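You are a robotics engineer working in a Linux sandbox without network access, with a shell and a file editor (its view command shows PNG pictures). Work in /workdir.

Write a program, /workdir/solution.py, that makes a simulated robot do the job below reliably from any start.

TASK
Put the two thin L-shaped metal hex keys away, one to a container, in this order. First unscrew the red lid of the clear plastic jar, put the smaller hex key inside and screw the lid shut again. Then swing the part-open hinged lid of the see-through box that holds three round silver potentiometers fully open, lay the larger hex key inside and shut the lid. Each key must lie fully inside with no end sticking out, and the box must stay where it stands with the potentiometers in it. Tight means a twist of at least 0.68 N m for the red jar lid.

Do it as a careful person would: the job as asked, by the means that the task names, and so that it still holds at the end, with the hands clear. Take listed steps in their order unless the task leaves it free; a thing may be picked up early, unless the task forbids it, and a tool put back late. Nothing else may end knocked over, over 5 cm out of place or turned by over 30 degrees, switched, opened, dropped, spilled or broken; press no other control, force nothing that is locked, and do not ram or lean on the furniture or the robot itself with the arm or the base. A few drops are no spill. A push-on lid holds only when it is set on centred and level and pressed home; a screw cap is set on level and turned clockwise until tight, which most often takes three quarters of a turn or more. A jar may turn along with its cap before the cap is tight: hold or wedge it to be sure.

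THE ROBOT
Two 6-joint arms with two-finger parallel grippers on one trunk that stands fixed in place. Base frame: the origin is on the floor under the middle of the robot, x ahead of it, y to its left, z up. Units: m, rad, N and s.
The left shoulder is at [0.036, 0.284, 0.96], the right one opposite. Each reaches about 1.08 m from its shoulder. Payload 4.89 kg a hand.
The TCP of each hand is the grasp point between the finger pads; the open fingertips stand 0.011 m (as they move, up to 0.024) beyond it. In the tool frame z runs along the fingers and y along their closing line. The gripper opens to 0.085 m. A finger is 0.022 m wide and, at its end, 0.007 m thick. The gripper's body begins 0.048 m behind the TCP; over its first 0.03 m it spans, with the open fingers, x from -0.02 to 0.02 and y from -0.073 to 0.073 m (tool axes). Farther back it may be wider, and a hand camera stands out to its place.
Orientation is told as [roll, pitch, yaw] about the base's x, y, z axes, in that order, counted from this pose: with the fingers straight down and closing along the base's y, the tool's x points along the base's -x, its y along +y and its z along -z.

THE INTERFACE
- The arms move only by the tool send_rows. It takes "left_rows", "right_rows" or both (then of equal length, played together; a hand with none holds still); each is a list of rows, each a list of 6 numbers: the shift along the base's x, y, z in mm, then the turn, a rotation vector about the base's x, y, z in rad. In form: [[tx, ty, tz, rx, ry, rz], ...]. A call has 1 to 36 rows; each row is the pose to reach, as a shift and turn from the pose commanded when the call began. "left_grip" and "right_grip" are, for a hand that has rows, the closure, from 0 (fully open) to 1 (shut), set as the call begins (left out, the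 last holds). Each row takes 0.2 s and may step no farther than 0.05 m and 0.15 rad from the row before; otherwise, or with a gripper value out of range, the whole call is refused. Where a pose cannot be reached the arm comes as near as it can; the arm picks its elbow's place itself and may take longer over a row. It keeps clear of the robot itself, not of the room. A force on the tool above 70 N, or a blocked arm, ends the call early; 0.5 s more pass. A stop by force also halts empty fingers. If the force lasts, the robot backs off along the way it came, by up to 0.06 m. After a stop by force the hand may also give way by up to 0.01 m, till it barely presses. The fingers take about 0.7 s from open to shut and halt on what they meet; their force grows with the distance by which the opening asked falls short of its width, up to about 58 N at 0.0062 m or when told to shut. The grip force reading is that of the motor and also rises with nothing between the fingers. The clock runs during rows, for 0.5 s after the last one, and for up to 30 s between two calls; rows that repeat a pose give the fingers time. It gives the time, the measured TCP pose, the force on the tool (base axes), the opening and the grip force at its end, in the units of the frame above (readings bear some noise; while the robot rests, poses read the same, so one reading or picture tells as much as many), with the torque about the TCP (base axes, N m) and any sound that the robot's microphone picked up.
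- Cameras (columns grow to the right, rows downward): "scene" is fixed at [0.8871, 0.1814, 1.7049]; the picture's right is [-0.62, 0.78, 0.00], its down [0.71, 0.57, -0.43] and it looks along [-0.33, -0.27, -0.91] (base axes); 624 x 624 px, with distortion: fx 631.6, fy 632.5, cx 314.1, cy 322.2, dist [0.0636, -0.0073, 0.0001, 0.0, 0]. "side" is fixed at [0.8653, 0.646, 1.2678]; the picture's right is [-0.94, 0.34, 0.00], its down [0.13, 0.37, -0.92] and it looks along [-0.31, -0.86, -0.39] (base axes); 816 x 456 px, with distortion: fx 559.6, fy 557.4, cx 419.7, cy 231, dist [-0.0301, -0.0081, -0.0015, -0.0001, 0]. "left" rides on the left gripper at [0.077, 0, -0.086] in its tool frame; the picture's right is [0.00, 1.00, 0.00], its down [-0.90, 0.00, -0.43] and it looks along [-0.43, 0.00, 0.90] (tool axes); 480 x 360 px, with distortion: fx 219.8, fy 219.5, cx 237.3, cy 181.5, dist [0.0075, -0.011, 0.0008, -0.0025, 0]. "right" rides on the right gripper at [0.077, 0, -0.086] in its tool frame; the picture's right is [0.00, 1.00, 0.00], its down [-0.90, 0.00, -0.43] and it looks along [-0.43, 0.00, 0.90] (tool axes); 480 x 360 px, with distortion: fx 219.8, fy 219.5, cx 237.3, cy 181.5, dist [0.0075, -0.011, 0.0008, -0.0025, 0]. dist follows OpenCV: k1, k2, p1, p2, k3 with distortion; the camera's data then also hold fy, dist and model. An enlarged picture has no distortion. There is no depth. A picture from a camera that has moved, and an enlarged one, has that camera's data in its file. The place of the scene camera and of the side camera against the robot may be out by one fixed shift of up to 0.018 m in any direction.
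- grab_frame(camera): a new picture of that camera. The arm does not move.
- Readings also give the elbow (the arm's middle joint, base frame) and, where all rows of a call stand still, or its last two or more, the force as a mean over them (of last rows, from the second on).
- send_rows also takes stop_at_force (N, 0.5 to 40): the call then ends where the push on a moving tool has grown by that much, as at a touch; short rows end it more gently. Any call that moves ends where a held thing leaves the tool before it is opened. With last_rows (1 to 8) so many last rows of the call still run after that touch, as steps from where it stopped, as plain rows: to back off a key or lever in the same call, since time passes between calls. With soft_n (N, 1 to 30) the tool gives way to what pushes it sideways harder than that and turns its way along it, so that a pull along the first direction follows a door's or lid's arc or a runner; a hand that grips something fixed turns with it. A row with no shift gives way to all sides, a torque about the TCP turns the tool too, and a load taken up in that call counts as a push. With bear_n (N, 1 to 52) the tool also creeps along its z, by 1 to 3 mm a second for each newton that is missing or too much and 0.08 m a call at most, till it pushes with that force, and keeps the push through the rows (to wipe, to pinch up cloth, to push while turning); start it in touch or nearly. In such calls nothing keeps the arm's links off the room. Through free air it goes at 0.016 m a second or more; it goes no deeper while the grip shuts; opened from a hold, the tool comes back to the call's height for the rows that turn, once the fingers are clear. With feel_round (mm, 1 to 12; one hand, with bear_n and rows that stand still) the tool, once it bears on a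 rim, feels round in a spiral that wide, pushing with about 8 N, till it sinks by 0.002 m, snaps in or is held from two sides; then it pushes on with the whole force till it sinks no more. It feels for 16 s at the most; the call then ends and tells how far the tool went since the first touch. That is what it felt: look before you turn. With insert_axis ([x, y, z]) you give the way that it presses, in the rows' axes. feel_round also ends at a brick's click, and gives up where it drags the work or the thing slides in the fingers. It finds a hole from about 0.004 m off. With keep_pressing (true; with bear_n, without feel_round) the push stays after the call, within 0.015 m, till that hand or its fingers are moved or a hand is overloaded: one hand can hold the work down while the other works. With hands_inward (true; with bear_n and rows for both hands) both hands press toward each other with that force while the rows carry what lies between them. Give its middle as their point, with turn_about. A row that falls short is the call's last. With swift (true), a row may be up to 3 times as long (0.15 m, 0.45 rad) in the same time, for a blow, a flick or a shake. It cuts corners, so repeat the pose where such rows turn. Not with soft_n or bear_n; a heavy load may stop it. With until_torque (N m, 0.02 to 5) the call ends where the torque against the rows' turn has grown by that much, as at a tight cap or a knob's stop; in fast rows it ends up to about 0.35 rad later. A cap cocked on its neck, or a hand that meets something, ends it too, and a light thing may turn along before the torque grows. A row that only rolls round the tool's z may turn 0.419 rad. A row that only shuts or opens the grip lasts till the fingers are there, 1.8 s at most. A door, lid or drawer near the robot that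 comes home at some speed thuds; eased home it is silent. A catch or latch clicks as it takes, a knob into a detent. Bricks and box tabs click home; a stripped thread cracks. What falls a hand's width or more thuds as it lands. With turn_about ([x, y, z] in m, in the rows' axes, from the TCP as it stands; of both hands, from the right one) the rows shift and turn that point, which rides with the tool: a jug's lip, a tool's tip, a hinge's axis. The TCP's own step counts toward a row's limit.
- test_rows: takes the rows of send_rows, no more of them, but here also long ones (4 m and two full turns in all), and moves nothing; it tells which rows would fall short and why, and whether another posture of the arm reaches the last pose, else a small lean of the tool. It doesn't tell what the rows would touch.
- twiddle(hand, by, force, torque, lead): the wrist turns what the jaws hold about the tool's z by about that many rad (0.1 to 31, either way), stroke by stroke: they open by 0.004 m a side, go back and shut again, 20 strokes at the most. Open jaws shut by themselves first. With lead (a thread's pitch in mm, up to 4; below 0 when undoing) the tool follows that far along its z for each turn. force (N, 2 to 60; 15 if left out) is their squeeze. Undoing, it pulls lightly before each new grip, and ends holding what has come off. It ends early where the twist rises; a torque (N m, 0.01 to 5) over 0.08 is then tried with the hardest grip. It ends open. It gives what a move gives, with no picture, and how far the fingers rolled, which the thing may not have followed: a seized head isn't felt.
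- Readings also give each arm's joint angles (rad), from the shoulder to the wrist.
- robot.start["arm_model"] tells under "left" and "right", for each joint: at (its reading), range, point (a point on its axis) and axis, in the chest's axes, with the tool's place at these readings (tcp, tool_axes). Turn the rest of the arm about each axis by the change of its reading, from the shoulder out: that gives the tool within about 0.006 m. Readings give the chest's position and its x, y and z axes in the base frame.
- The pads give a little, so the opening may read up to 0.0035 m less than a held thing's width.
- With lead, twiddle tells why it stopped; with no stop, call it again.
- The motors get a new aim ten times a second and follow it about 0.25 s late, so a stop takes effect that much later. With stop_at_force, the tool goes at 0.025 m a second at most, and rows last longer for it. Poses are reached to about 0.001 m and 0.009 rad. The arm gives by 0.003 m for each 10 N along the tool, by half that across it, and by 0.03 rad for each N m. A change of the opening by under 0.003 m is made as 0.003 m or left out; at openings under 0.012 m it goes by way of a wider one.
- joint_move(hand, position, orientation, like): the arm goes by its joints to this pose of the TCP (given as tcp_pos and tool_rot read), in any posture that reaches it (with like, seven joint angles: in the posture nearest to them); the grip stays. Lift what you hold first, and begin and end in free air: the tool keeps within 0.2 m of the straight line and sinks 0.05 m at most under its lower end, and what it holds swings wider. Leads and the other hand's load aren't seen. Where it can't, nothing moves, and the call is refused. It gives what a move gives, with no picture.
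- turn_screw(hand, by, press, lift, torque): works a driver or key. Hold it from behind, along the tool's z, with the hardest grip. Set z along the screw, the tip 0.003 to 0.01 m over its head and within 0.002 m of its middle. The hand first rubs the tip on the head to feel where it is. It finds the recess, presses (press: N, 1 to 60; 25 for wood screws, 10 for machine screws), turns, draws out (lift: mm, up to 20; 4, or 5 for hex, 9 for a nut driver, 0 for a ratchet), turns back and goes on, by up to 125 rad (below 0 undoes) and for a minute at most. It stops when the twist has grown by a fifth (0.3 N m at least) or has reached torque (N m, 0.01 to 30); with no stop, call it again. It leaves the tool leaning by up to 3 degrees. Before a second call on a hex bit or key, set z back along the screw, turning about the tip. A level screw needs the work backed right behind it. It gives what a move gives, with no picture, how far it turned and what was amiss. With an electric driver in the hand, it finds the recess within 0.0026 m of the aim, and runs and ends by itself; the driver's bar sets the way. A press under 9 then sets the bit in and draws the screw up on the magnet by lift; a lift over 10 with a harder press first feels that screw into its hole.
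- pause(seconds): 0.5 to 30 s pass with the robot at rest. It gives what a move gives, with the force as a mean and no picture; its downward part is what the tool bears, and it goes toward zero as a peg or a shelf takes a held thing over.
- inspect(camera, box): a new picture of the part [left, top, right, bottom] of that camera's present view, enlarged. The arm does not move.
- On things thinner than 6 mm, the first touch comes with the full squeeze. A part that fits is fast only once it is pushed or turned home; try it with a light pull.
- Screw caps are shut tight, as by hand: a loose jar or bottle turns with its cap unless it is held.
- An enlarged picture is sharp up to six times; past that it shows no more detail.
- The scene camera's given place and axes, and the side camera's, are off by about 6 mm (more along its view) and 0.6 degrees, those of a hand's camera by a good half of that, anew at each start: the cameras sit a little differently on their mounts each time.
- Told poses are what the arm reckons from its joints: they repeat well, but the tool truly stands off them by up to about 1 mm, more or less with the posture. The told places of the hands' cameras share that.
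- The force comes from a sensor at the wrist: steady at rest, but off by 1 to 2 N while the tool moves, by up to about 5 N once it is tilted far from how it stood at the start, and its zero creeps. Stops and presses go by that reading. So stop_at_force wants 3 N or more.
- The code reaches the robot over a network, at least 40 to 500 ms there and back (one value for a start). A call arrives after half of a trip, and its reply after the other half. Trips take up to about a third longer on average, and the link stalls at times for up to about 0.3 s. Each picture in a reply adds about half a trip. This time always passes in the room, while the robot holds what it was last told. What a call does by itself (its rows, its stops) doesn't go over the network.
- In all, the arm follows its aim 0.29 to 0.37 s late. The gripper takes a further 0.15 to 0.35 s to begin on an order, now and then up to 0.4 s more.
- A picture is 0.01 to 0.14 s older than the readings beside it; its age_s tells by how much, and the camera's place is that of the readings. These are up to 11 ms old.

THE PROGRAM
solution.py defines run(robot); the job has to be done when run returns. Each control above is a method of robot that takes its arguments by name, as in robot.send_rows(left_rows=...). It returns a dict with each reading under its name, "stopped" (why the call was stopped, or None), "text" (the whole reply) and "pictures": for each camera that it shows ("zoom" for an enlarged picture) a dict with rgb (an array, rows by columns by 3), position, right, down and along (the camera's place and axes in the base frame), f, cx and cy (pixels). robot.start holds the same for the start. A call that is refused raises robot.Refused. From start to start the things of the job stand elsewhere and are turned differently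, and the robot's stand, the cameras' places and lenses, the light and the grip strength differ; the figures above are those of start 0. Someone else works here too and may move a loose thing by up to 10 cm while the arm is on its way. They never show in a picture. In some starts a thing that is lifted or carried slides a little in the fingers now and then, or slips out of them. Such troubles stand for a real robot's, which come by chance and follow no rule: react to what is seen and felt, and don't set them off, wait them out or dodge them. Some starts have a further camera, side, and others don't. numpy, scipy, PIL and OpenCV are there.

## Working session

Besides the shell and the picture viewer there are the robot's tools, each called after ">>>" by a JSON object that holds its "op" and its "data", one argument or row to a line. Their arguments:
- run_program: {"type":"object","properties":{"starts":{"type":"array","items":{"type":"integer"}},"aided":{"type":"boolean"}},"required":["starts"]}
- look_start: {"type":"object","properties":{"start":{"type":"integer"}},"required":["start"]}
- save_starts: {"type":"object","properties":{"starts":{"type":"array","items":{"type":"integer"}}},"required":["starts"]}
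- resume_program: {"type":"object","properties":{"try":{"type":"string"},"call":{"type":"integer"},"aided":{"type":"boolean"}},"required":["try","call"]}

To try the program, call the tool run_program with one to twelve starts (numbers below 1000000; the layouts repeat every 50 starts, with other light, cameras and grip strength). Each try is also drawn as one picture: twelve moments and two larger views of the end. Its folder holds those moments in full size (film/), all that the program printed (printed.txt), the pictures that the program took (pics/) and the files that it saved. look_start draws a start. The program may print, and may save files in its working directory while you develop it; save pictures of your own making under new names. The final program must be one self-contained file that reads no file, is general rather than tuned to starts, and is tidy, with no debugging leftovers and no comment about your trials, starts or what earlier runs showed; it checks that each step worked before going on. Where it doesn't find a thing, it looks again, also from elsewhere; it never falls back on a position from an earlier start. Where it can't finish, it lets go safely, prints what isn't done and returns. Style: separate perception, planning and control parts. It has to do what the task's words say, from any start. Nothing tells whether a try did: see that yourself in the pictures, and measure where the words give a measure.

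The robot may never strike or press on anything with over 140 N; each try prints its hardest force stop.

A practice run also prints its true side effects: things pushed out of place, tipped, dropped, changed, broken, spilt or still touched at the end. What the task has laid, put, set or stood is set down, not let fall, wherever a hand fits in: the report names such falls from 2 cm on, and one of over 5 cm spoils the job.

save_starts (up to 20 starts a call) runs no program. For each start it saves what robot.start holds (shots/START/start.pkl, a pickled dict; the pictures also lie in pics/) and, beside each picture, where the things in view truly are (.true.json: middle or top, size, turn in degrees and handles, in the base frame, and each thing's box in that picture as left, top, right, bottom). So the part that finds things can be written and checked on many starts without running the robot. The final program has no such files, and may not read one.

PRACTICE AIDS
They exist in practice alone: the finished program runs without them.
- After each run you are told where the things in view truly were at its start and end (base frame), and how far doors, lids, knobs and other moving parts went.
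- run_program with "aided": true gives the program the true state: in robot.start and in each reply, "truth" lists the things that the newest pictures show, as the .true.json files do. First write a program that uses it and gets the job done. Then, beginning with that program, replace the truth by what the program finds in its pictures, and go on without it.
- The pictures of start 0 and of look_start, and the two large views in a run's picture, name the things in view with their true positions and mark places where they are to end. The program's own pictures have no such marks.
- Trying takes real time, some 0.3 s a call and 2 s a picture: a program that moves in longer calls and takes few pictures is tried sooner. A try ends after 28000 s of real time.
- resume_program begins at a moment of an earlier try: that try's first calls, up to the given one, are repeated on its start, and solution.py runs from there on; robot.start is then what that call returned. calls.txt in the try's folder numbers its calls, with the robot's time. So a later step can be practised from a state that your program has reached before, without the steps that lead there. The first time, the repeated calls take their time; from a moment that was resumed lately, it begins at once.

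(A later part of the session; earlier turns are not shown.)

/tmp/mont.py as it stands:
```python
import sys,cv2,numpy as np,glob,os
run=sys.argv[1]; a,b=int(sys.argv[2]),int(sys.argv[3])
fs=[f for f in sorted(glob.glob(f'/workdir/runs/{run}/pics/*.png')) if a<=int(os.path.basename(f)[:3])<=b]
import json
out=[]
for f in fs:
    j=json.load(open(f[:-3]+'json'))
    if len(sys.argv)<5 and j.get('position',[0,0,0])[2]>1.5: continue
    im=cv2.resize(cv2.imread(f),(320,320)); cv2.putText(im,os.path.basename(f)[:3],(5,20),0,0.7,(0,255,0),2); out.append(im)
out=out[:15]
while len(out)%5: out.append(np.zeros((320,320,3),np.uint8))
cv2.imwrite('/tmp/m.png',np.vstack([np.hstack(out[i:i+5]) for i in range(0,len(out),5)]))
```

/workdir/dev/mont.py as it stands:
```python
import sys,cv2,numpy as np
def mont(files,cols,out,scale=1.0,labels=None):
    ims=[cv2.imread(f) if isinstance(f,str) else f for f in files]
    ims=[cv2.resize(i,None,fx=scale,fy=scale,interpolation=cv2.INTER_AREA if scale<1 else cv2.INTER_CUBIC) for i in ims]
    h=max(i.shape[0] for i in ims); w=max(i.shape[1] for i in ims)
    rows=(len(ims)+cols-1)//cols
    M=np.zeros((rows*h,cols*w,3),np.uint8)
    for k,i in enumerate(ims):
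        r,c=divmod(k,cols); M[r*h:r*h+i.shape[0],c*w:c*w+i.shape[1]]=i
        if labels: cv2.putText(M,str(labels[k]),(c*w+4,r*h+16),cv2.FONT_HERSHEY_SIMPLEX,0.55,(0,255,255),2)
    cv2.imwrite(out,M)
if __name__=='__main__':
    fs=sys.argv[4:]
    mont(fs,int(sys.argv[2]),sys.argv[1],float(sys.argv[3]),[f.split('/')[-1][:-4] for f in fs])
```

View /tmp/ends037.png

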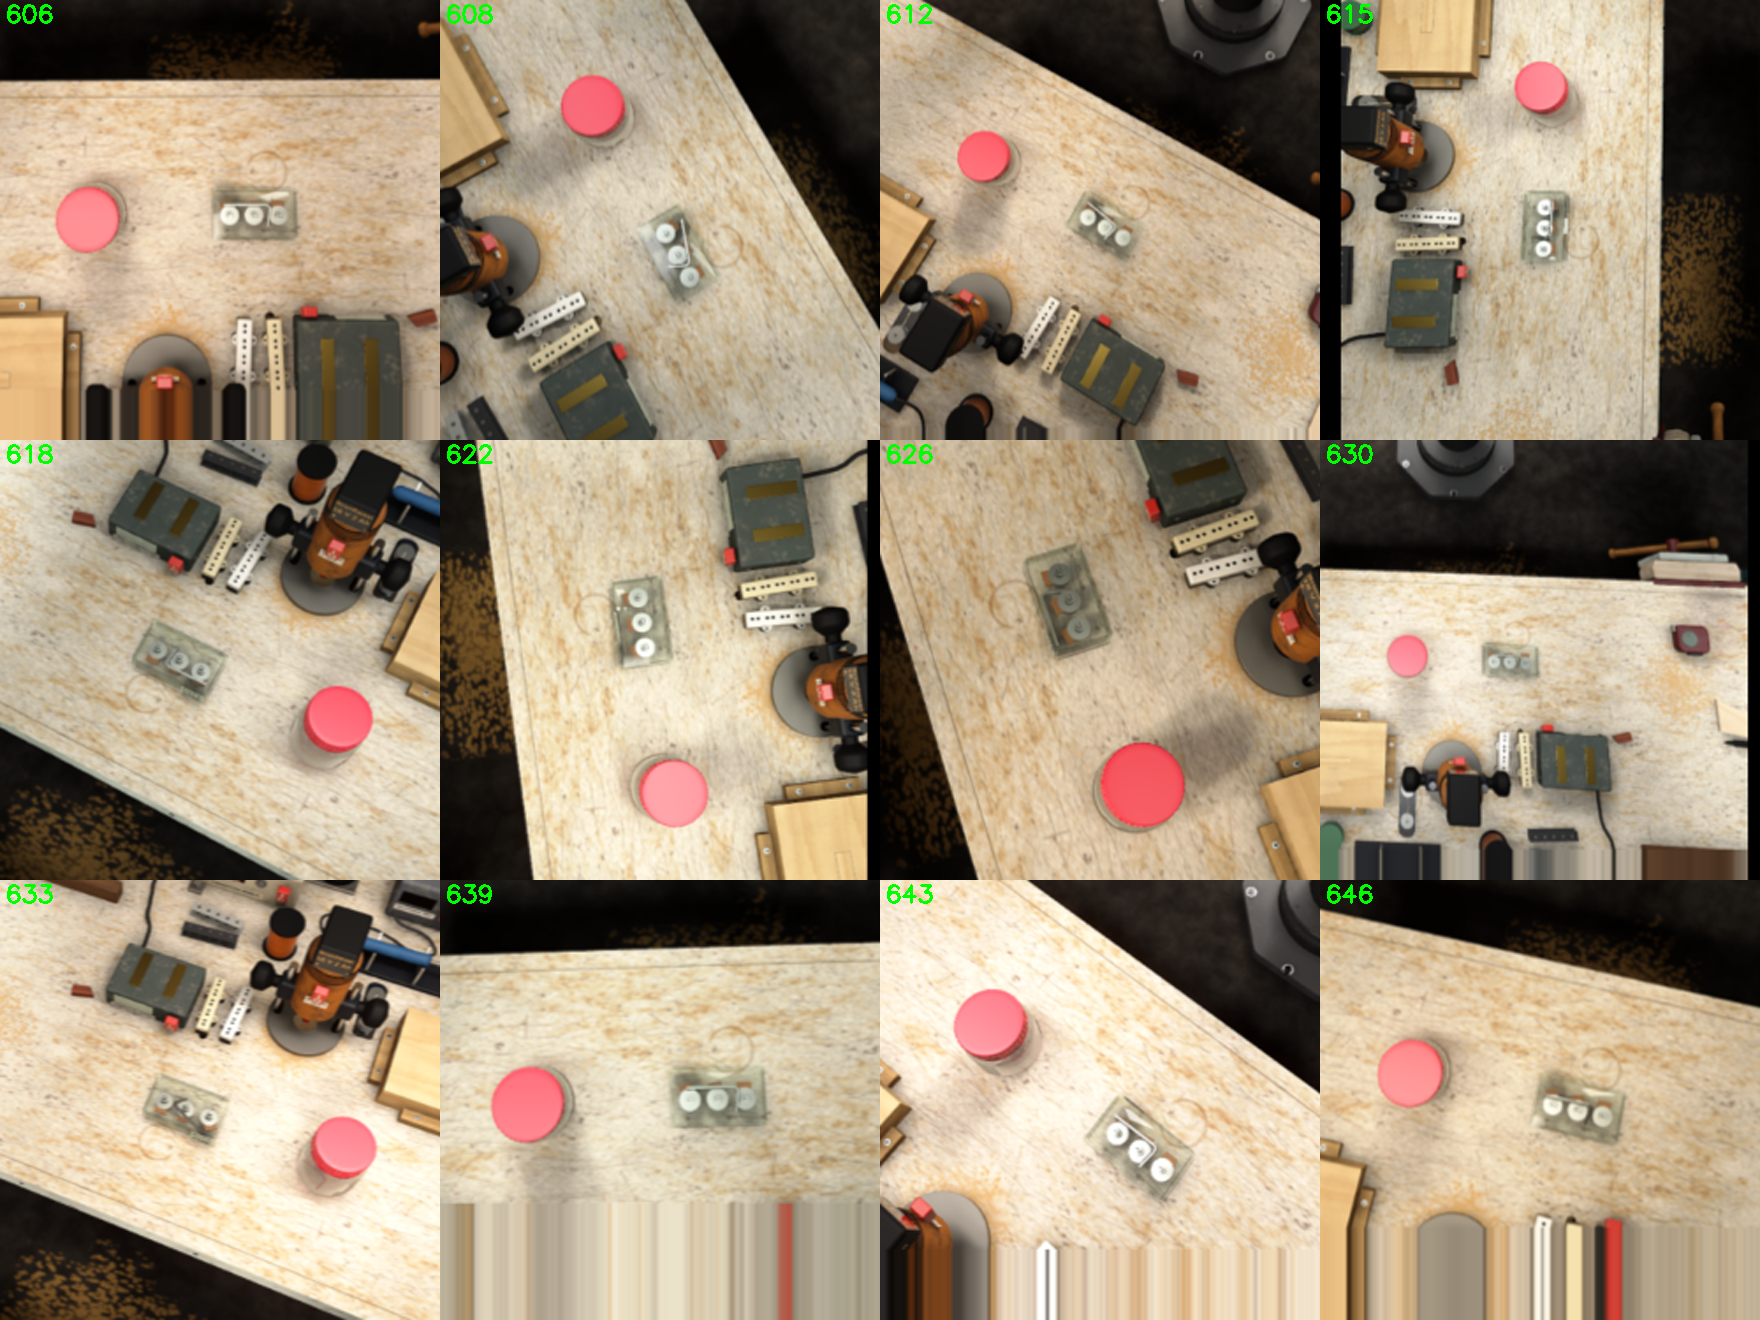

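View /tmp/k622.png

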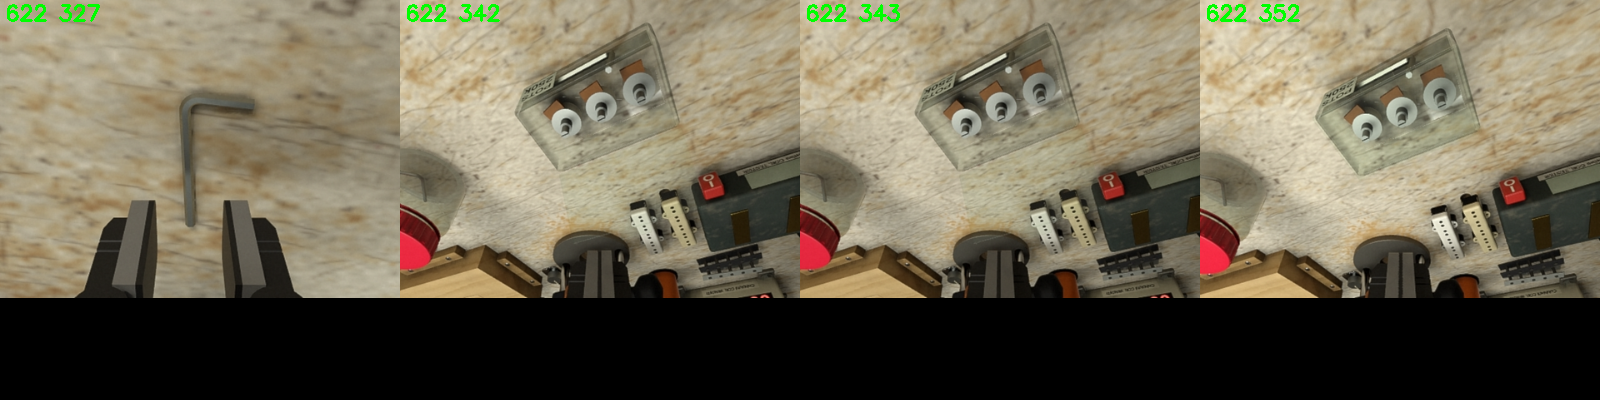

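```bash
cd /workdir; python /tmp/mont.py 037_start633 230 420; ls runs/037_start633/film; sed -n '205,300p' runs/037_start633/calls.txt | awk '{printf "%s:%s:%s ", $1,$2,substr($4,1,4)}'
```

```text
00_0s.png
01_38s.png
02_91s.png
03_119s.png
04_176s.png
05_249s.png
06_349s.png
07_488s.png
08_678s.png
09_795s.png
10_934s.png
11_1058s.png
205:421.4:send 206:424.8:send 207:424.8:insp 208:427.2:send 209:429.1:send 210:431.0:send 211:436.8:send 212:438.9:send 213:441.4:send 214:459.7:send 215:461.9:send 216:463.0:send 217:465.1:send 218:467.6:send 219:469.8:send 220:471.8:send 221:474.0:send 222:476.5:send 223:478.7:send 224:480.8:send 225:482.7:send 226:485.2:send 227:487.8:send 228:489.9:send 229:492.1:send 230:494.6:send 231:497.2:send 232:499.3:send 233:501.4:send 234:503.8:send 235:506.5:send 236:508.6:send 237:510.7:send 238:513.0:send 239:515.7:send 240:517.8:send 241:520.1:send 242:522.4:send 243:525.1:send 244:527.3:send 245:529.4:send 246:531.7:send 247:534.5:send 248:536.6:send 249:538.8:send 250:541.1:send 251:543.8:send 252:545.7:send 253:551.3:send 254:552.6:send 255:554.7:send 256:556.9:send 257:562.3:join 258:567.7:send 259:567.8:insp 260:573.7:send 261:579.1:join 262:580.0:send 263:580.0:insp 264:583.0:send 265:583.1:insp 266:584.2:send 267:588.1:send 268:590.2:send 269:595.8:send 270:595.9:insp 271:596.8:send 272:602.6:send 273:603.9:send 274:606.0:send 275:608.4:send 276:613.7:join 277:619.4:send 278:619.4:insp 279:625.4:send 280:630.8:join 281:631.6:send 282:631.7:insp 283:634.7:send 284:634.8:insp 285:635.9:send 286:639.8:send 287:641.7:send 288:647.4:send 289:647.4:insp 290:648.4:send 291:654.2:send 292:655.5:send 293:657.6:send 294:659.9:send 295:665.2:join 296:670.9:send 297:670.9:insp 298:671.1:insp 299:672.4:send 300:677.9:send 
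```

View /tmp/m.png

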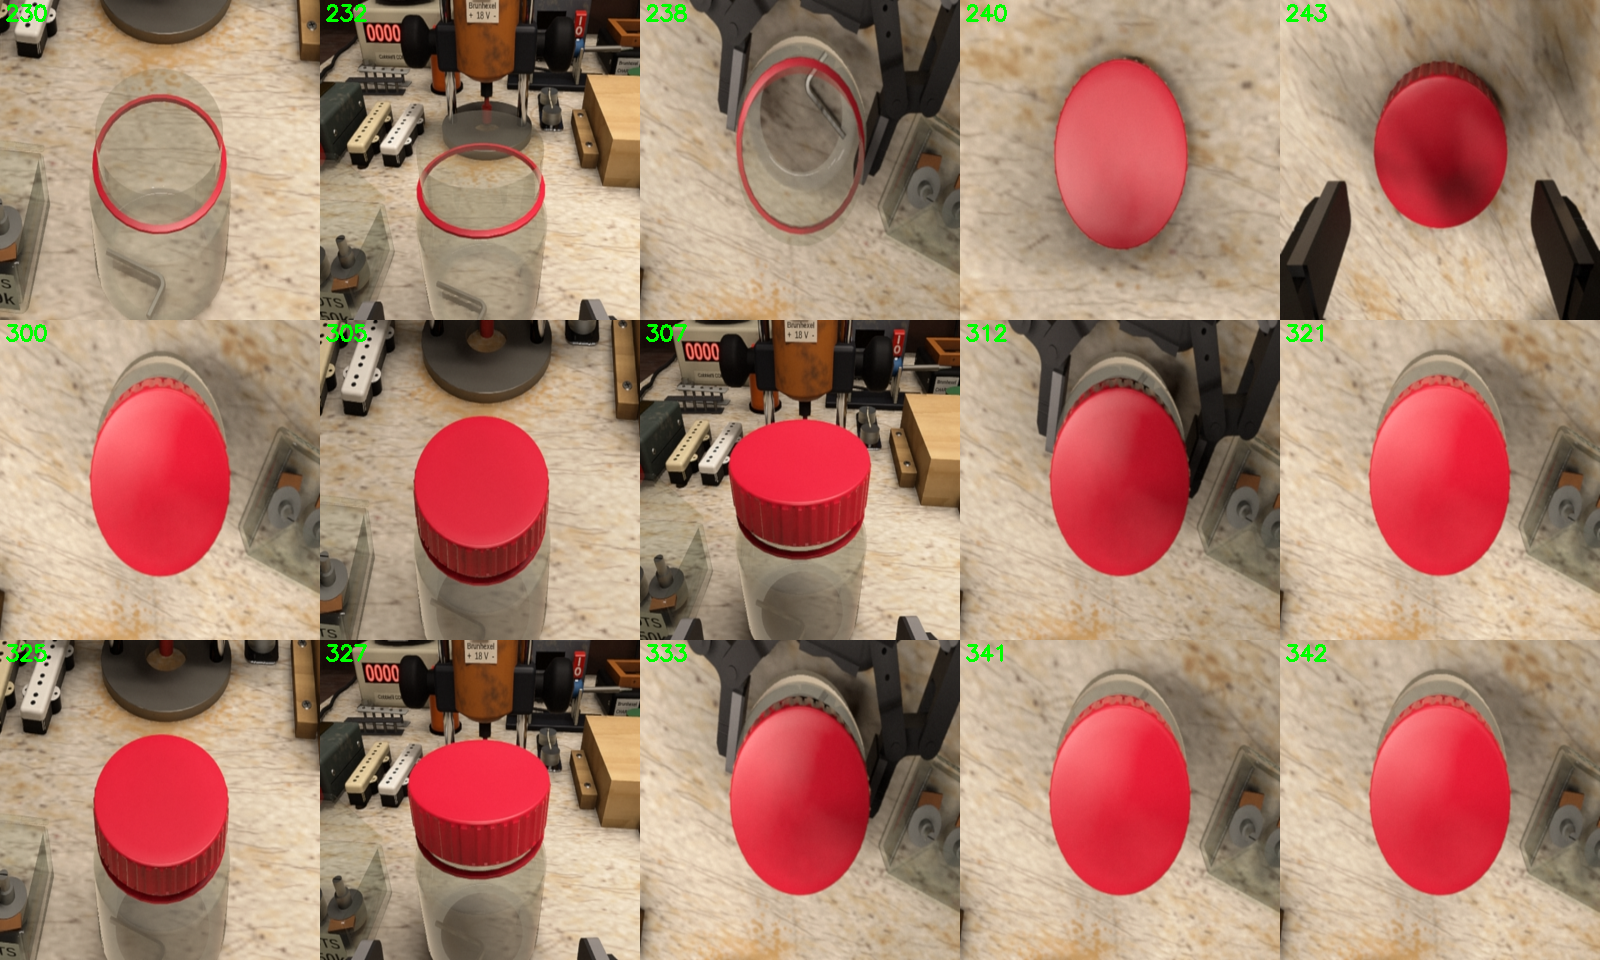

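```bash
cd /workdir; sed -n 1,45p dev/mock.py | cut -c1-220; sed -n 28,160p src/31_routes.py
```

```text
# kinematic stand-in for the robot and the sights: tests planners and control flow offline
exec(open('/workdir/dev/world.py').read())
import traceback,builtins
SLIP=float(os.environ.get('SLIP',0)); MOVE=os.environ.get('MOVE'); VERB=os.environ.get('V')
class Mock:
    class Refused(Exception): pass
    def __init__(s,n):
        rig,s.T=world(n%50); s.start=rig.robot.start; s.r={k:v for k,v in s.start.items() if k!='pictures'}; s.rng=np.random.default_rng(n)
        s.P={k:a.pose for k,a in rig.arms.items()}; s.chain={k:a.chain for k,a in rig.arms.items()}; s.w={'left':0.085,'right':0.085}; s.held={'left':None,'right':None}
        T=s.T; T.lid=T.jar+SHUT_JAR_HEIGHT*UP; s.turned=4.7; s.n=0; s.tq=0; s.inside={}; s.rows=0; s.move_at=s.rng.integers(19,100) if MOVE else -1; s.carry=[]
    def out(s,stopped=None):
        s.n+=1
        for k,p in s.P.items():
            s.r[k+'_tcp_pos']=p.p; s.r[k+'_tool_rot']=Rotation.from_matrix(p.R@TOOL_DOWN).as_euler('xyz'); s.r[k+'_width']=s.w[k]; s.r[k+'_ft_torque']=[0,0,s.tq]
        return {**s.r,'stopped':stopped,'text':''}
    def joint_move(s,hand,position,orientation,like):
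        s.P[hand]=Pose(np.array(position),Rotation.from_euler('xyz',orientation).as_matrix()@TOOL_DOWN); return s.out()
    def fall(s,size,scatter=0):
        T=s.T; key=T.keys.pop(size)
        for _ in range(50):
            d=lift(s.rng.normal(size=2)*scatter,0.0); m=key.middle+d
            if apart(m,T.jar)<0.03 or (abs(T.box.pose.local(m)[:2])<BOX_HALF).all(): s.inside[size]=key; s.drop=key.middle[2]-0.86; return
            floor=T.lid[2] if T.lid is not None and not T.jar_covered and apart(m,T.lid)<LID_RADIUS else 0.86
            k2=key._replace(pose=Pose(lift(key.pose.p+d,floor+size.thick/2),about_z(bearing(key.pose.R[:,0])+s.rng.normal()*scatter*30)))
            if not scatter or T.relief().room(k2.line()+0.004*UP,0.002)>0: break
        T.keys[size]=k2
    def move_jar(s):
        T=s.T
        for _ in range(200):
            d=s.rng.uniform(0.05,0.1)*heading(s.rng.uniform(0,7)); c=T.jar+d
            if T.ground.inset(c)>0.06 and T.relief(('jar',)).room(circle(c+0.02*UP*0,0.04)+0.0151*UP*0+0.0105*UP,0.01)>0 and all(apart(p.p,c)>0.1 or p.p[2]>1.0 for p in s.P.values()):
                if T.jar_covered: T.lid=T.lid+d
                T.jar=c; print('MOVED',s.n,c.round(3)); return
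    def send_rows(s,**kw):
        k='left' if 'left_rows' in kw else 'right'; rows=np.array(kw[k+'_rows']); T=s.T; p0=s.P[k]; stopped=None; s.rows+=len(rows)
        if 0<s.move_at<=s.n and len(rows)>8 and 'jar' not in s.held.values() and not any(a.flipped and apart(a.pose.p,T.jar)<0.06 for a in JOB[0].mover.arms): s.move_jar(); s.move_at=-1
        assert 1<=len(rows)<=36,len(rows)
        R=[turn(r[3:]) for r in np.vstack([np.zeros(6),rows])]
        assert length(np.diff(np.vstack([np.zeros(3),rows[:,:3]]),axis=0)).max()<=50
        for a,b in zip(R,R[1:]):
            v=turn_vector(b@a.T); assert length(v)<=0.15 or (length(np.cross(v,p0.R[:,2]))<0.003 and length(v)<0.419),v
        if k+'_grip' in kw:
            w=(1-kw[k+'_grip'])*0.085; h=s.held[k]
            if w>s.w[k] and h:
                s.held[k]=None; s.tq=0
ARM_SKIN = np.vstack([circle(0 * UP, ARM_RADIUS, 8), circle(-0.7 * ARM_RADIUS * UP, 0.7 * ARM_RADIUS, 6)])
MARGINS = (0.003, 0.008, 0.016)
HOVER, TOP_LEVEL = 0.025, 0.24

# Where a hand is to work its joints keep this far from their limits; on the way there they may use it up.
RESERVE = 0.13

# What hangs high over the sides of the bench is not surveyed, so there the arms keep under this height.
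HEADROOM, MIDDLE_HALF_WIDTH = 0.55, 0.3


def post_rows(points, radius):
    points = np.reshape(points, (-1, 3))
    return np.column_stack([points, np.full(len(points), radius)])


def key_posts(key):
    return post_rows(key.line() + key.size.thick / 2 * UP, key.size.thick / 2)


def arm_balls(arm):
    return arm.chain.place(arm.chain.solve(arm.pose, arm.flipped)[0])[1]


def arm_posts(arm):
    return np.vstack([post_rows(arm.pose.apply(hand_points(arm.opening)), 0.005),
                      post_rows(arm_balls(arm) + ARM_RADIUS * UP, ARM_RADIUS)])


def arm_silhouette(arm):
    """Convex pieces that cover the arm from its elbow on."""
    balls = arm_balls(arm)[:, None] + 1.25 * ARM_SKIN
    return [arm.pose.apply(1.1 * hand_points(arm.opening)), *np.hstack([balls[:-1], balls[1:]])]


def margin_of(arm, relief, poses, skin, flipped=False, reserve=RESERVE):
    """For each pose the widest of the margins that hand and arm keep there; 0 if none or out of reach."""
    angles, slack = arm.chain.solve(poses, flipped)
    limbs = arm.chain.place(angles)[1][..., None, :] + ARM_SKIN
    limbs = limbs.reshape(*limbs.shape[:-3], -1, 3)
    over_bench = limbs[..., 2] - relief.ground.height
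    at_the_side = (abs(limbs[..., 1]) > MIDDLE_HALF_WIDTH) & (relief.ground.inset(limbs) > -0.05)
    reachable = (slack > reserve) & ((over_bench > MARGINS[-1]) & ~(at_the_side & (over_bench > HEADROOM))).all(-1)
    points = np.concatenate([poses.apply(skin), limbs], -2)
    return reachable * np.max([margin * (relief.room(points, margin) > 0) for margin in MARGINS], 0)


def at_level(arm, pose, level):
    """The pose brought to a level, and drawn toward the shoulder as far as the reach demands."""
    inward = heading(bearing(arm.chain.base - pose.p))
    for pull in np.arange(0, 0.3, 0.02):
        via = Pose(lift(pose.p + pull * inward, level), pose.R)
        if arm.chain.solve(via, arm.flipped)[1] > RESERVE:
            break
    return via


def sweep(arm, *corners):
    """Closely spaced poses from the present one through the corners, as the joints would go but at even heights."""
    corners = stack([arm.pose, *corners])
    way = along_line(np.column_stack([arm.chain.solve(corners, arm.flipped)[0], corners.p[:, 2]]), 0.012)
    places, axes = arm.chain.place(way[:, :-1])[0]
    return Pose(lift(places, way[:, -1]), axes)


def plan_route(arm, relief, goal):
    """The rows of a free way for the empty hand; unless the goal is near, it leads well above all."""
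    bench, start, skin = relief.ground.height, arm.pose, hand_points(arm.opening)
    reserve = min(0.0, arm.chain.solve(start, arm.flipped)[1] - 0.01)
    rises = (0.0, 0.1, 0.14, 0.18, TOP_LEVEL)[0 if apart(start.p, goal.p) < 0.1 else 2:]
    for margin, rise in [*itertools.product(MARGINS[::-1], rises), (MARGINS[0], TOP_LEVEL + 0.08)]:
        vias = [at_level(arm, end, max(bench + rise, min(end.p[2], bench + TOP_LEVEL))) for end in (start, goal)]
        poses = sweep(arm, *vias, goal)
        from_start, from_goal = length(poses.p - start.p), length(poses.p - goal.p)
        leaving = (apart(poses.p, start.p) < 0.01) & (poses.p[:, 2] > start.p[2] - 0.01)
        needed = np.where(np.minimum(from_start, from_goal) < 0.025, MARGINS[0], margin) * ~leaving
        above_bench = poses.apply(skin)[..., 2].min(-1) - bench > needed - 0.002
        if (above_bench & (margin_of(arm, relief, poses, skin, arm.flipped, reserve) >= needed)).all():
            return thinned(poses, 0.04)
    raise Trouble(f'no free way for the {arm.side} arm to {goal.p.round(3)}')


def cheapest_path(places, costs, step):
    """The way from the first of the places to the second, by steps that cost their length times their ends' costs."""
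    near, far = spatial.KDTree(places).query_pairs(step, output_type='ndarray').T
    tolls = (length(places[near] - places[far]) + 1e-6) * (costs[near] + costs[far])
    _, before = sparse.csgraph.dijkstra(sparse.coo_array((tolls, (near, far)), shape=(len(places),) * 2),
                                        directed=False, indices=1, return_predecessors=True)
    path = [0]
    while before[path[-1]] >= 0:
        path.append(before[path[-1]])
    return places[path] if path[-1] == 1 else None


def plan_carry(arm, relief, goal):
    """The rows of a way that keeps a load low and off the bench's edge, where it comes to no harm if it slips."""
    ground, start, turns = relief.ground, arm.pose, sweep(arm, goal).R
    skin = np.vstack([hand_points(arm.opening), arm.load.points])
    ends = np.array([start.p[:2], goal.p[:2] + 1e-5])

    def lowest_poses(places):
        """The hand as low as it may go at each place, turned as far as its way has come, and what that costs."""
        share = apart(places, ends[0]) / (apart(places, ends[0]) + apart(places, ends[1]))
        axes = turns[np.rint((1 - np.cos(math.pi * share)) / 2 * (len(turns) - 1)).astype(int)]
        points = Pose(lift(places, 0.0), axes).apply(skin)
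        floor = ground.height + 0.02 - points[..., 2].min(-1)
        heights = np.array([np.maximum(floor, -relief.room(points, margin)) for margin in MARGINS])
        free = [margin_of(arm, relief, Pose(lift(places, z), axes), skin[:0], reserve=0.0) > 0 for z in heights]
        costs = np.where(free, 100 * (heights - floor) + 0.01 / np.array(MARGINS)[:, None], np.inf)
        return (Pose(lift(places, np.choose(costs.argmin(0), heights)), axes),
                costs.min(0) + 12 * np.exp(-ground.inset(places) / 0.03))

    grid = Sheet(ends.min(0) - 0.14, ends.max(0) + 0.14, 0.01).points(0.0).reshape(-1, 3)[:, :2]
    places = np.vstack([ends, grid[ground.inset(grid) > 0]])
    path = cheapest_path(places, lowest_poses(places)[1], 0.015)
    if path is None:
        raise Trouble(f'no free way for the {arm.side} hand and its load to {goal.p.round(3)}')
    poses = lowest_poses(along_line(path, length(np.diff(path, axis=0)).sum() / 300))[0]
    way, heights = np.r_[0, np.cumsum(apart(poses.p[1:], poses.p[:-1]))], poses.p[:, 2]
    heights[[0, -1]] = np.maximum(heights[[0, -1]], [start.p[2], goal.p[2]])
    poses.p[:, 2] = (heights - 2 * abs(way - way[:, None])).max(1)
    up, down = between(start, poses.pick(0), 0.002), between(poses.pick(-1), goal, 0.002)
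    return thinned(stack([start, *up, *map(poses.pick, range(len(way))), *down]), 0.014)


def thinned(poses, step, angle_step=0.11):
    """Rows out of closely spaced poses; they start and end gently."""
    turns = Rotation.from_matrix(poses.R[1:] @ poses.R[:-1].swapaxes(1, 2)).magnitude()
    spent = np.cumsum(np.r_[0, np.maximum(length(np.diff(poses.p, axis=0)) / step, turns / angle_step)])
    marks = np.linspace(0, spent[-1], math.ceil(spent[-1] / 0.9) + 2)
    marks = np.r_[marks[1] / 3, marks[1:-1], marks[-1] - marks[1] / 3, marks[-1]]
    return [poses.pick(min(index, len(spent) - 1)) for index in np.searchsorted(spent, marks)]
```

```bash
cd /workdir && cmp solution.py /tmp/solution_036.py && echo same && wc -l solution.py && python -m py_compile solution.py && echo compiles && grep -nE "open\(|pickle|truth|imwrite|np\.save|np\.load|\.save\(" solution.py | head -20; ls -d */ | head -40
```

```text
same
2599 solution.py
compiles
2325:    def jar_is_open(self):
2504:    def box_is_open(self):
__pycache__/
dev/
pics/
runs/
shots/
src/
start0/
```

```bash
cd /workdir && grep -nEi "#.*(start [0-9]|trial|run 0|earlier run|debug|TODO)|seed" solution.py | head; sed -n 1,40p solution.py; find . -maxdepth 3 -name printed.txt | sort | tail -26
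```

```text
"""Puts the small hex key into the screw jar and the large one into the hinged parts box.

Perception turns pictures into places, planning turns places into poses of the hands, control moves
the robot, and the job at the end strings the steps together and checks each of them.
All measures are in m, rad and N, and in the base frame unless told otherwise.
"""
import functools
import itertools
import math
from math import radians
from typing import NamedTuple

import cv2
import numpy as np
from scipy import ndimage, optimize, sparse, spatial, stats
from scipy.spatial.transform import Rotation


# ======================================================================================
# Geometry
# ======================================================================================

UP = np.array([0.0, 0.0, 1.0])
TOOL_DOWN = np.diag([-1.0, 1.0, -1.0])


class Trouble(Exception):
    """A step did not work out; the caller may look again and retry."""


class Missing(Trouble):
    """A thing is not to be seen anywhere."""


class Pose(NamedTuple):
    """A place p and axes R (as columns). Both may have leading dimensions, to hold many poses."""
    p: np.ndarray
    R: np.ndarray

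    def apply(self, points):
./runs/035_start80/printed.txt
./runs/035_start99/printed.txt
./runs/036_start403/printed.txt
./runs/036_start405/printed.txt
./runs/036_start411/printed.txt
./runs/036_start416/printed.txt
./runs/036_start420/printed.txt
./runs/036_start424/printed.txt
./runs/036_start431/printed.txt
./runs/036_start437/printed.txt
./runs/036_start442/printed.txt
./runs/036_start449/printed.txt
./runs/036_start502/printed.txt
./runs/036_start544/printed.txt
./runs/037_start606/printed.txt
./runs/037_start608/printed.txt
./runs/037_start612/printed.txt
./runs/037_start615/printed.txt
./runs/037_start618/printed.txt
./runs/037_start622/printed.txt
./runs/037_start626/printed.txt
./runs/037_start630/printed.txt
./runs/037_start633/printed.txt
./runs/037_start639/printed.txt
./runs/037_start643/printed.txt
./runs/037_start646/printed.txt
```

```bash
cd /workdir && for d in runs/036_* runs/037_*; do echo "== $d"; cat $d/printed.txt | cut -c1-170; done | head -230
```

```text
== runs/036_start403
Done: find the things.
Done: open the jar.
Done: put the small key into the jar.
The jar lid is tightened with 1.01 N m.
Done: screw the jar shut.
Done: open the box.
Done: lay the large key into the box.
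Done: shut the box.
Done: draw the hands back.
== runs/036_start405
Done: find the things.
Done: open the jar.
Done: put the small key into the jar.
The jar lid is tightened with 1.04 N m.
Done: screw the jar shut.
Done: open the box.
Trouble with "lay the large key into the box": the large hex key is not in the left hand.
Trouble with "lay the large key into the box": the left hand did not get to [0.816 0.1   0.933]: stopped in row 5 (left hand): the held thing left the tool; the commanded
Done: lay the large key into the box.
Done: shut the box.
Done: draw the hands back.
== runs/036_start411
Done: find the things.
Done: open the jar.
Done: put the small key into the jar.
The jar lid is tightened with 1.03 N m.
Done: screw the jar shut.
Done: open the box.
Done: lay the large key into the box.
Done: shut the box.
Done: draw the hands back.
== runs/036_start416
Done: find the things.
Done: open the jar.
Done: put the small key into the jar.
The jar lid is tightened with 1.07 N m.
Done: screw the jar shut.
Done: open the box.
Done: lay the large key into the box.
Done: shut the box.
Done: draw the hands back.
== runs/036_start420
Done: find the things.
Done: open the jar.
Trouble with "put the small key into the jar": the right hand did not get to [ 0.727 -0.344  0.919]: stopped in row 6 (right hand): the held thing left the tool; the comm
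Done: put the small key into the jar.
The jar lid is tightened with 1.04 N m.
Done: screw the jar shut.
Done: open the box.
Done: lay the large key into the box.
Done: shut the box.
Done: draw the hands back.
== runs/036_start424
Done: find the things.
Done: open the jar.
Done: put the small key into the jar.
The jar lid is tightened with 1.06 N m.
Done: screw the jar shut.
Done: open the box.
Done: lay the large key into the box.
Done: shut the box.
Done: draw the hands back.
== runs/036_start431
Done: find the things.
Done: open the jar.
Trouble with "put the small key into the jar": the right hand did not get to [ 0.761 -0.334  0.918]: stopped in row 16 (right hand): the held thing left the tool; the com
Trouble with "put the small key into the jar": the right hand did not get to [ 0.761 -0.334  0.918]: stopped in row 11 (right hand): the held thing left the tool; the com
Done: put the small key into the jar.
The jar lid is tightened with 1.06 N m.
Done: screw the jar shut.
Done: open the box.
Done: lay the large key into the box.
Done: shut the box.
Done: draw the hands back.
== runs/036_start437
Done: find the things.
Done: open the jar.
Done: put the small key into the jar.
The jar lid is tightened with 1.04 N m.
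Done: screw the jar shut.
Done: open the box.
Done: lay the large key into the box.
Done: shut the box.
Done: draw the hands back.
== runs/036_start442
Done: find the things.
Done: open the jar.
Trouble with "put the small key into the jar": the small hex key is not in the right hand.
Trouble with "put the small key into the jar": the right hand did not get to [ 0.823 -0.27   0.917]: stopped in row 9 (right hand): the held thing left the tool; the comm
Done: put the small key into the jar.
The jar lid is tightened with 1.08 N m.
Done: screw the jar shut.
Done: open the box.
Done: lay the large key into the box.
Done: shut the box.
Done: draw the hands back.
== runs/036_start449
Done: find the things.
Done: open the jar.
Done: put the small key into the jar.
The jar lid is tightened with 1.01 N m.
Done: screw the jar shut.
Done: open the box.
Done: lay the large key into the box.
Done: shut the box.
Done: draw the hands back.
== runs/036_start502
Done: find the things.
Done: open the jar.
Done: put the small key into the jar.
The jar lid is tightened with 1.02 N m.
Done: screw the jar shut.
Done: open the box.
Done: lay the large key into the box.
Done: shut the box.
Done: draw the hands back.
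== runs/036_start544
Done: find the things.
Done: open the jar.
Done: put the small key into the jar.
The jar lid is tightened with 1.03 N m.
Done: screw the jar shut.
Done: open the box.
Done: lay the large key into the box.
Done: shut the box.
Done: draw the hands back.
== runs/037_start606
Done: find the things.
Done: open the jar.
Done: put the small key into the jar.
The jar lid is tightened with 1.07 N m.
Done: screw the jar shut.
Done: open the box.
Trouble with "lay the large key into the box": the left hand did not get to [0.758 0.029 0.928]: stopped in row 24 (left hand): the held thing left the tool; the commande
Trouble with "lay the large key into the box": the large hex key is not in the left hand.
Done: lay the large key into the box.
Done: shut the box.
Done: draw the hands back.
== runs/037_start608
Done: find the things.
Done: open the jar.
Trouble with "put the small key into the jar": the right hand did not get to [ 0.817 -0.351  0.916]: stopped in row 14 (right hand): the held thing left the tool; the com
Trouble with "put the small key into the jar": the small hex key is not in the right hand.
Done: put the small key into the jar.
The jar lid is tightened with 1.05 N m.
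Done: screw the jar shut.
Done: open the box.
Done: lay the large key into the box.
Done: shut the box.
Done: draw the hands back.
== runs/037_start612
Done: find the things.
Done: open the jar.
Done: put the small key into the jar.
The jar lid is tightened with 1.06 N m.
Done: screw the jar shut.
Done: open the box.
Done: lay the large key into the box.
Done: shut the box.
Done: draw the hands back.
== runs/037_start615
Done: find the things.
Done: open the jar.
Done: put the small key into the jar.
The jar lid is tightened with 1.05 N m.
Done: screw the jar shut.
Done: open the box.
Done: lay the large key into the box.
Done: shut the box.
Done: draw the hands back.
== runs/037_start618
Done: find the things.
Done: open the jar.
Trouble with "put the small key into the jar": the right hand did not get to [ 0.79  -0.34   0.918]: stopped in row 17 (right hand): the held thing left the tool; the com
Trouble with "put the small key into the jar": the right hand did not get to [ 0.79  -0.34   0.918]: stopped in row 24 (right hand): the held thing left the tool; the com
Done: put the small key into the jar.
The jar lid is tightened with 1.06 N m.
Done: screw the jar shut.
Done: open the box.
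Trouble with "lay the large key into the box": the left hand did not get to [0.81  0.024 0.93 ]: stopped in row 9 (left hand): the held thing left the tool; the commanded
Trouble with "lay the large key into the box": the large hex key is not in the left hand.
Done: lay the large key into the box.
Done: shut the box.
Done: draw the hands back.
== runs/037_start622
Done: find the things.
Done: open the jar.
Trouble with "put the small key into the jar": the left hand did not get to [0.758 0.086 0.9  ]: stopped in row 22 (left hand): the held thing left the tool; the commande
Done: put the small key into the jar.
The jar lid is tightened with 1.12 N m.
Done: screw the jar shut.
Done: open the box.
Done: lay the large key into the box.
Done: shut the box.
Done: draw the hands back.
== runs/037_start626
Done: find the things.
Done: open the jar.
Done: put the small key into the jar.
The jar lid is tightened with 1.06 N m.
Done: screw the jar shut.
Done: open the box.
Done: lay the large key into the box.
Done: shut the box.
Done: draw the hands back.
== runs/037_start630
Done: find the things.
Done: open the jar.
Trouble with "put the small key into the jar": the right hand did not get to [ 0.753 -0.287  0.919]: stopped in row 22 (right hand): the held thing left the tool; the com
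Done: put the small key into the jar.
The jar lid is tightened with 1.06 N m.
Done: screw the jar shut.
Done: open the box.
Done: lay the large key into the box.
Done: shut the box.
Done: draw the hands back.
== runs/037_start633
Done: find the things.
Done: open the jar.
Trouble with "put the small key into the jar": the jar has been moved.
Done: put the small key into the jar.
Trouble with "screw the jar shut": the jar lid does not get tight.
Trouble with "screw the jar shut": no free way for the right arm to [ 0.827 -0.097  0.985].
Trouble with "screw the jar shut": no free way for the right arm to [ 0.827 -0.097  0.985].
The jar lid is tightened with 1.05 N m.
Done: screw the jar shut.
Done: open the box.
Trouble with "lay the large key into the box": the left hand did not get to [0.812 0.028 0.93 ]: stopped in row 1 (left hand): the held thing left the tool; the commanded
Done: lay the large key into the box.
```

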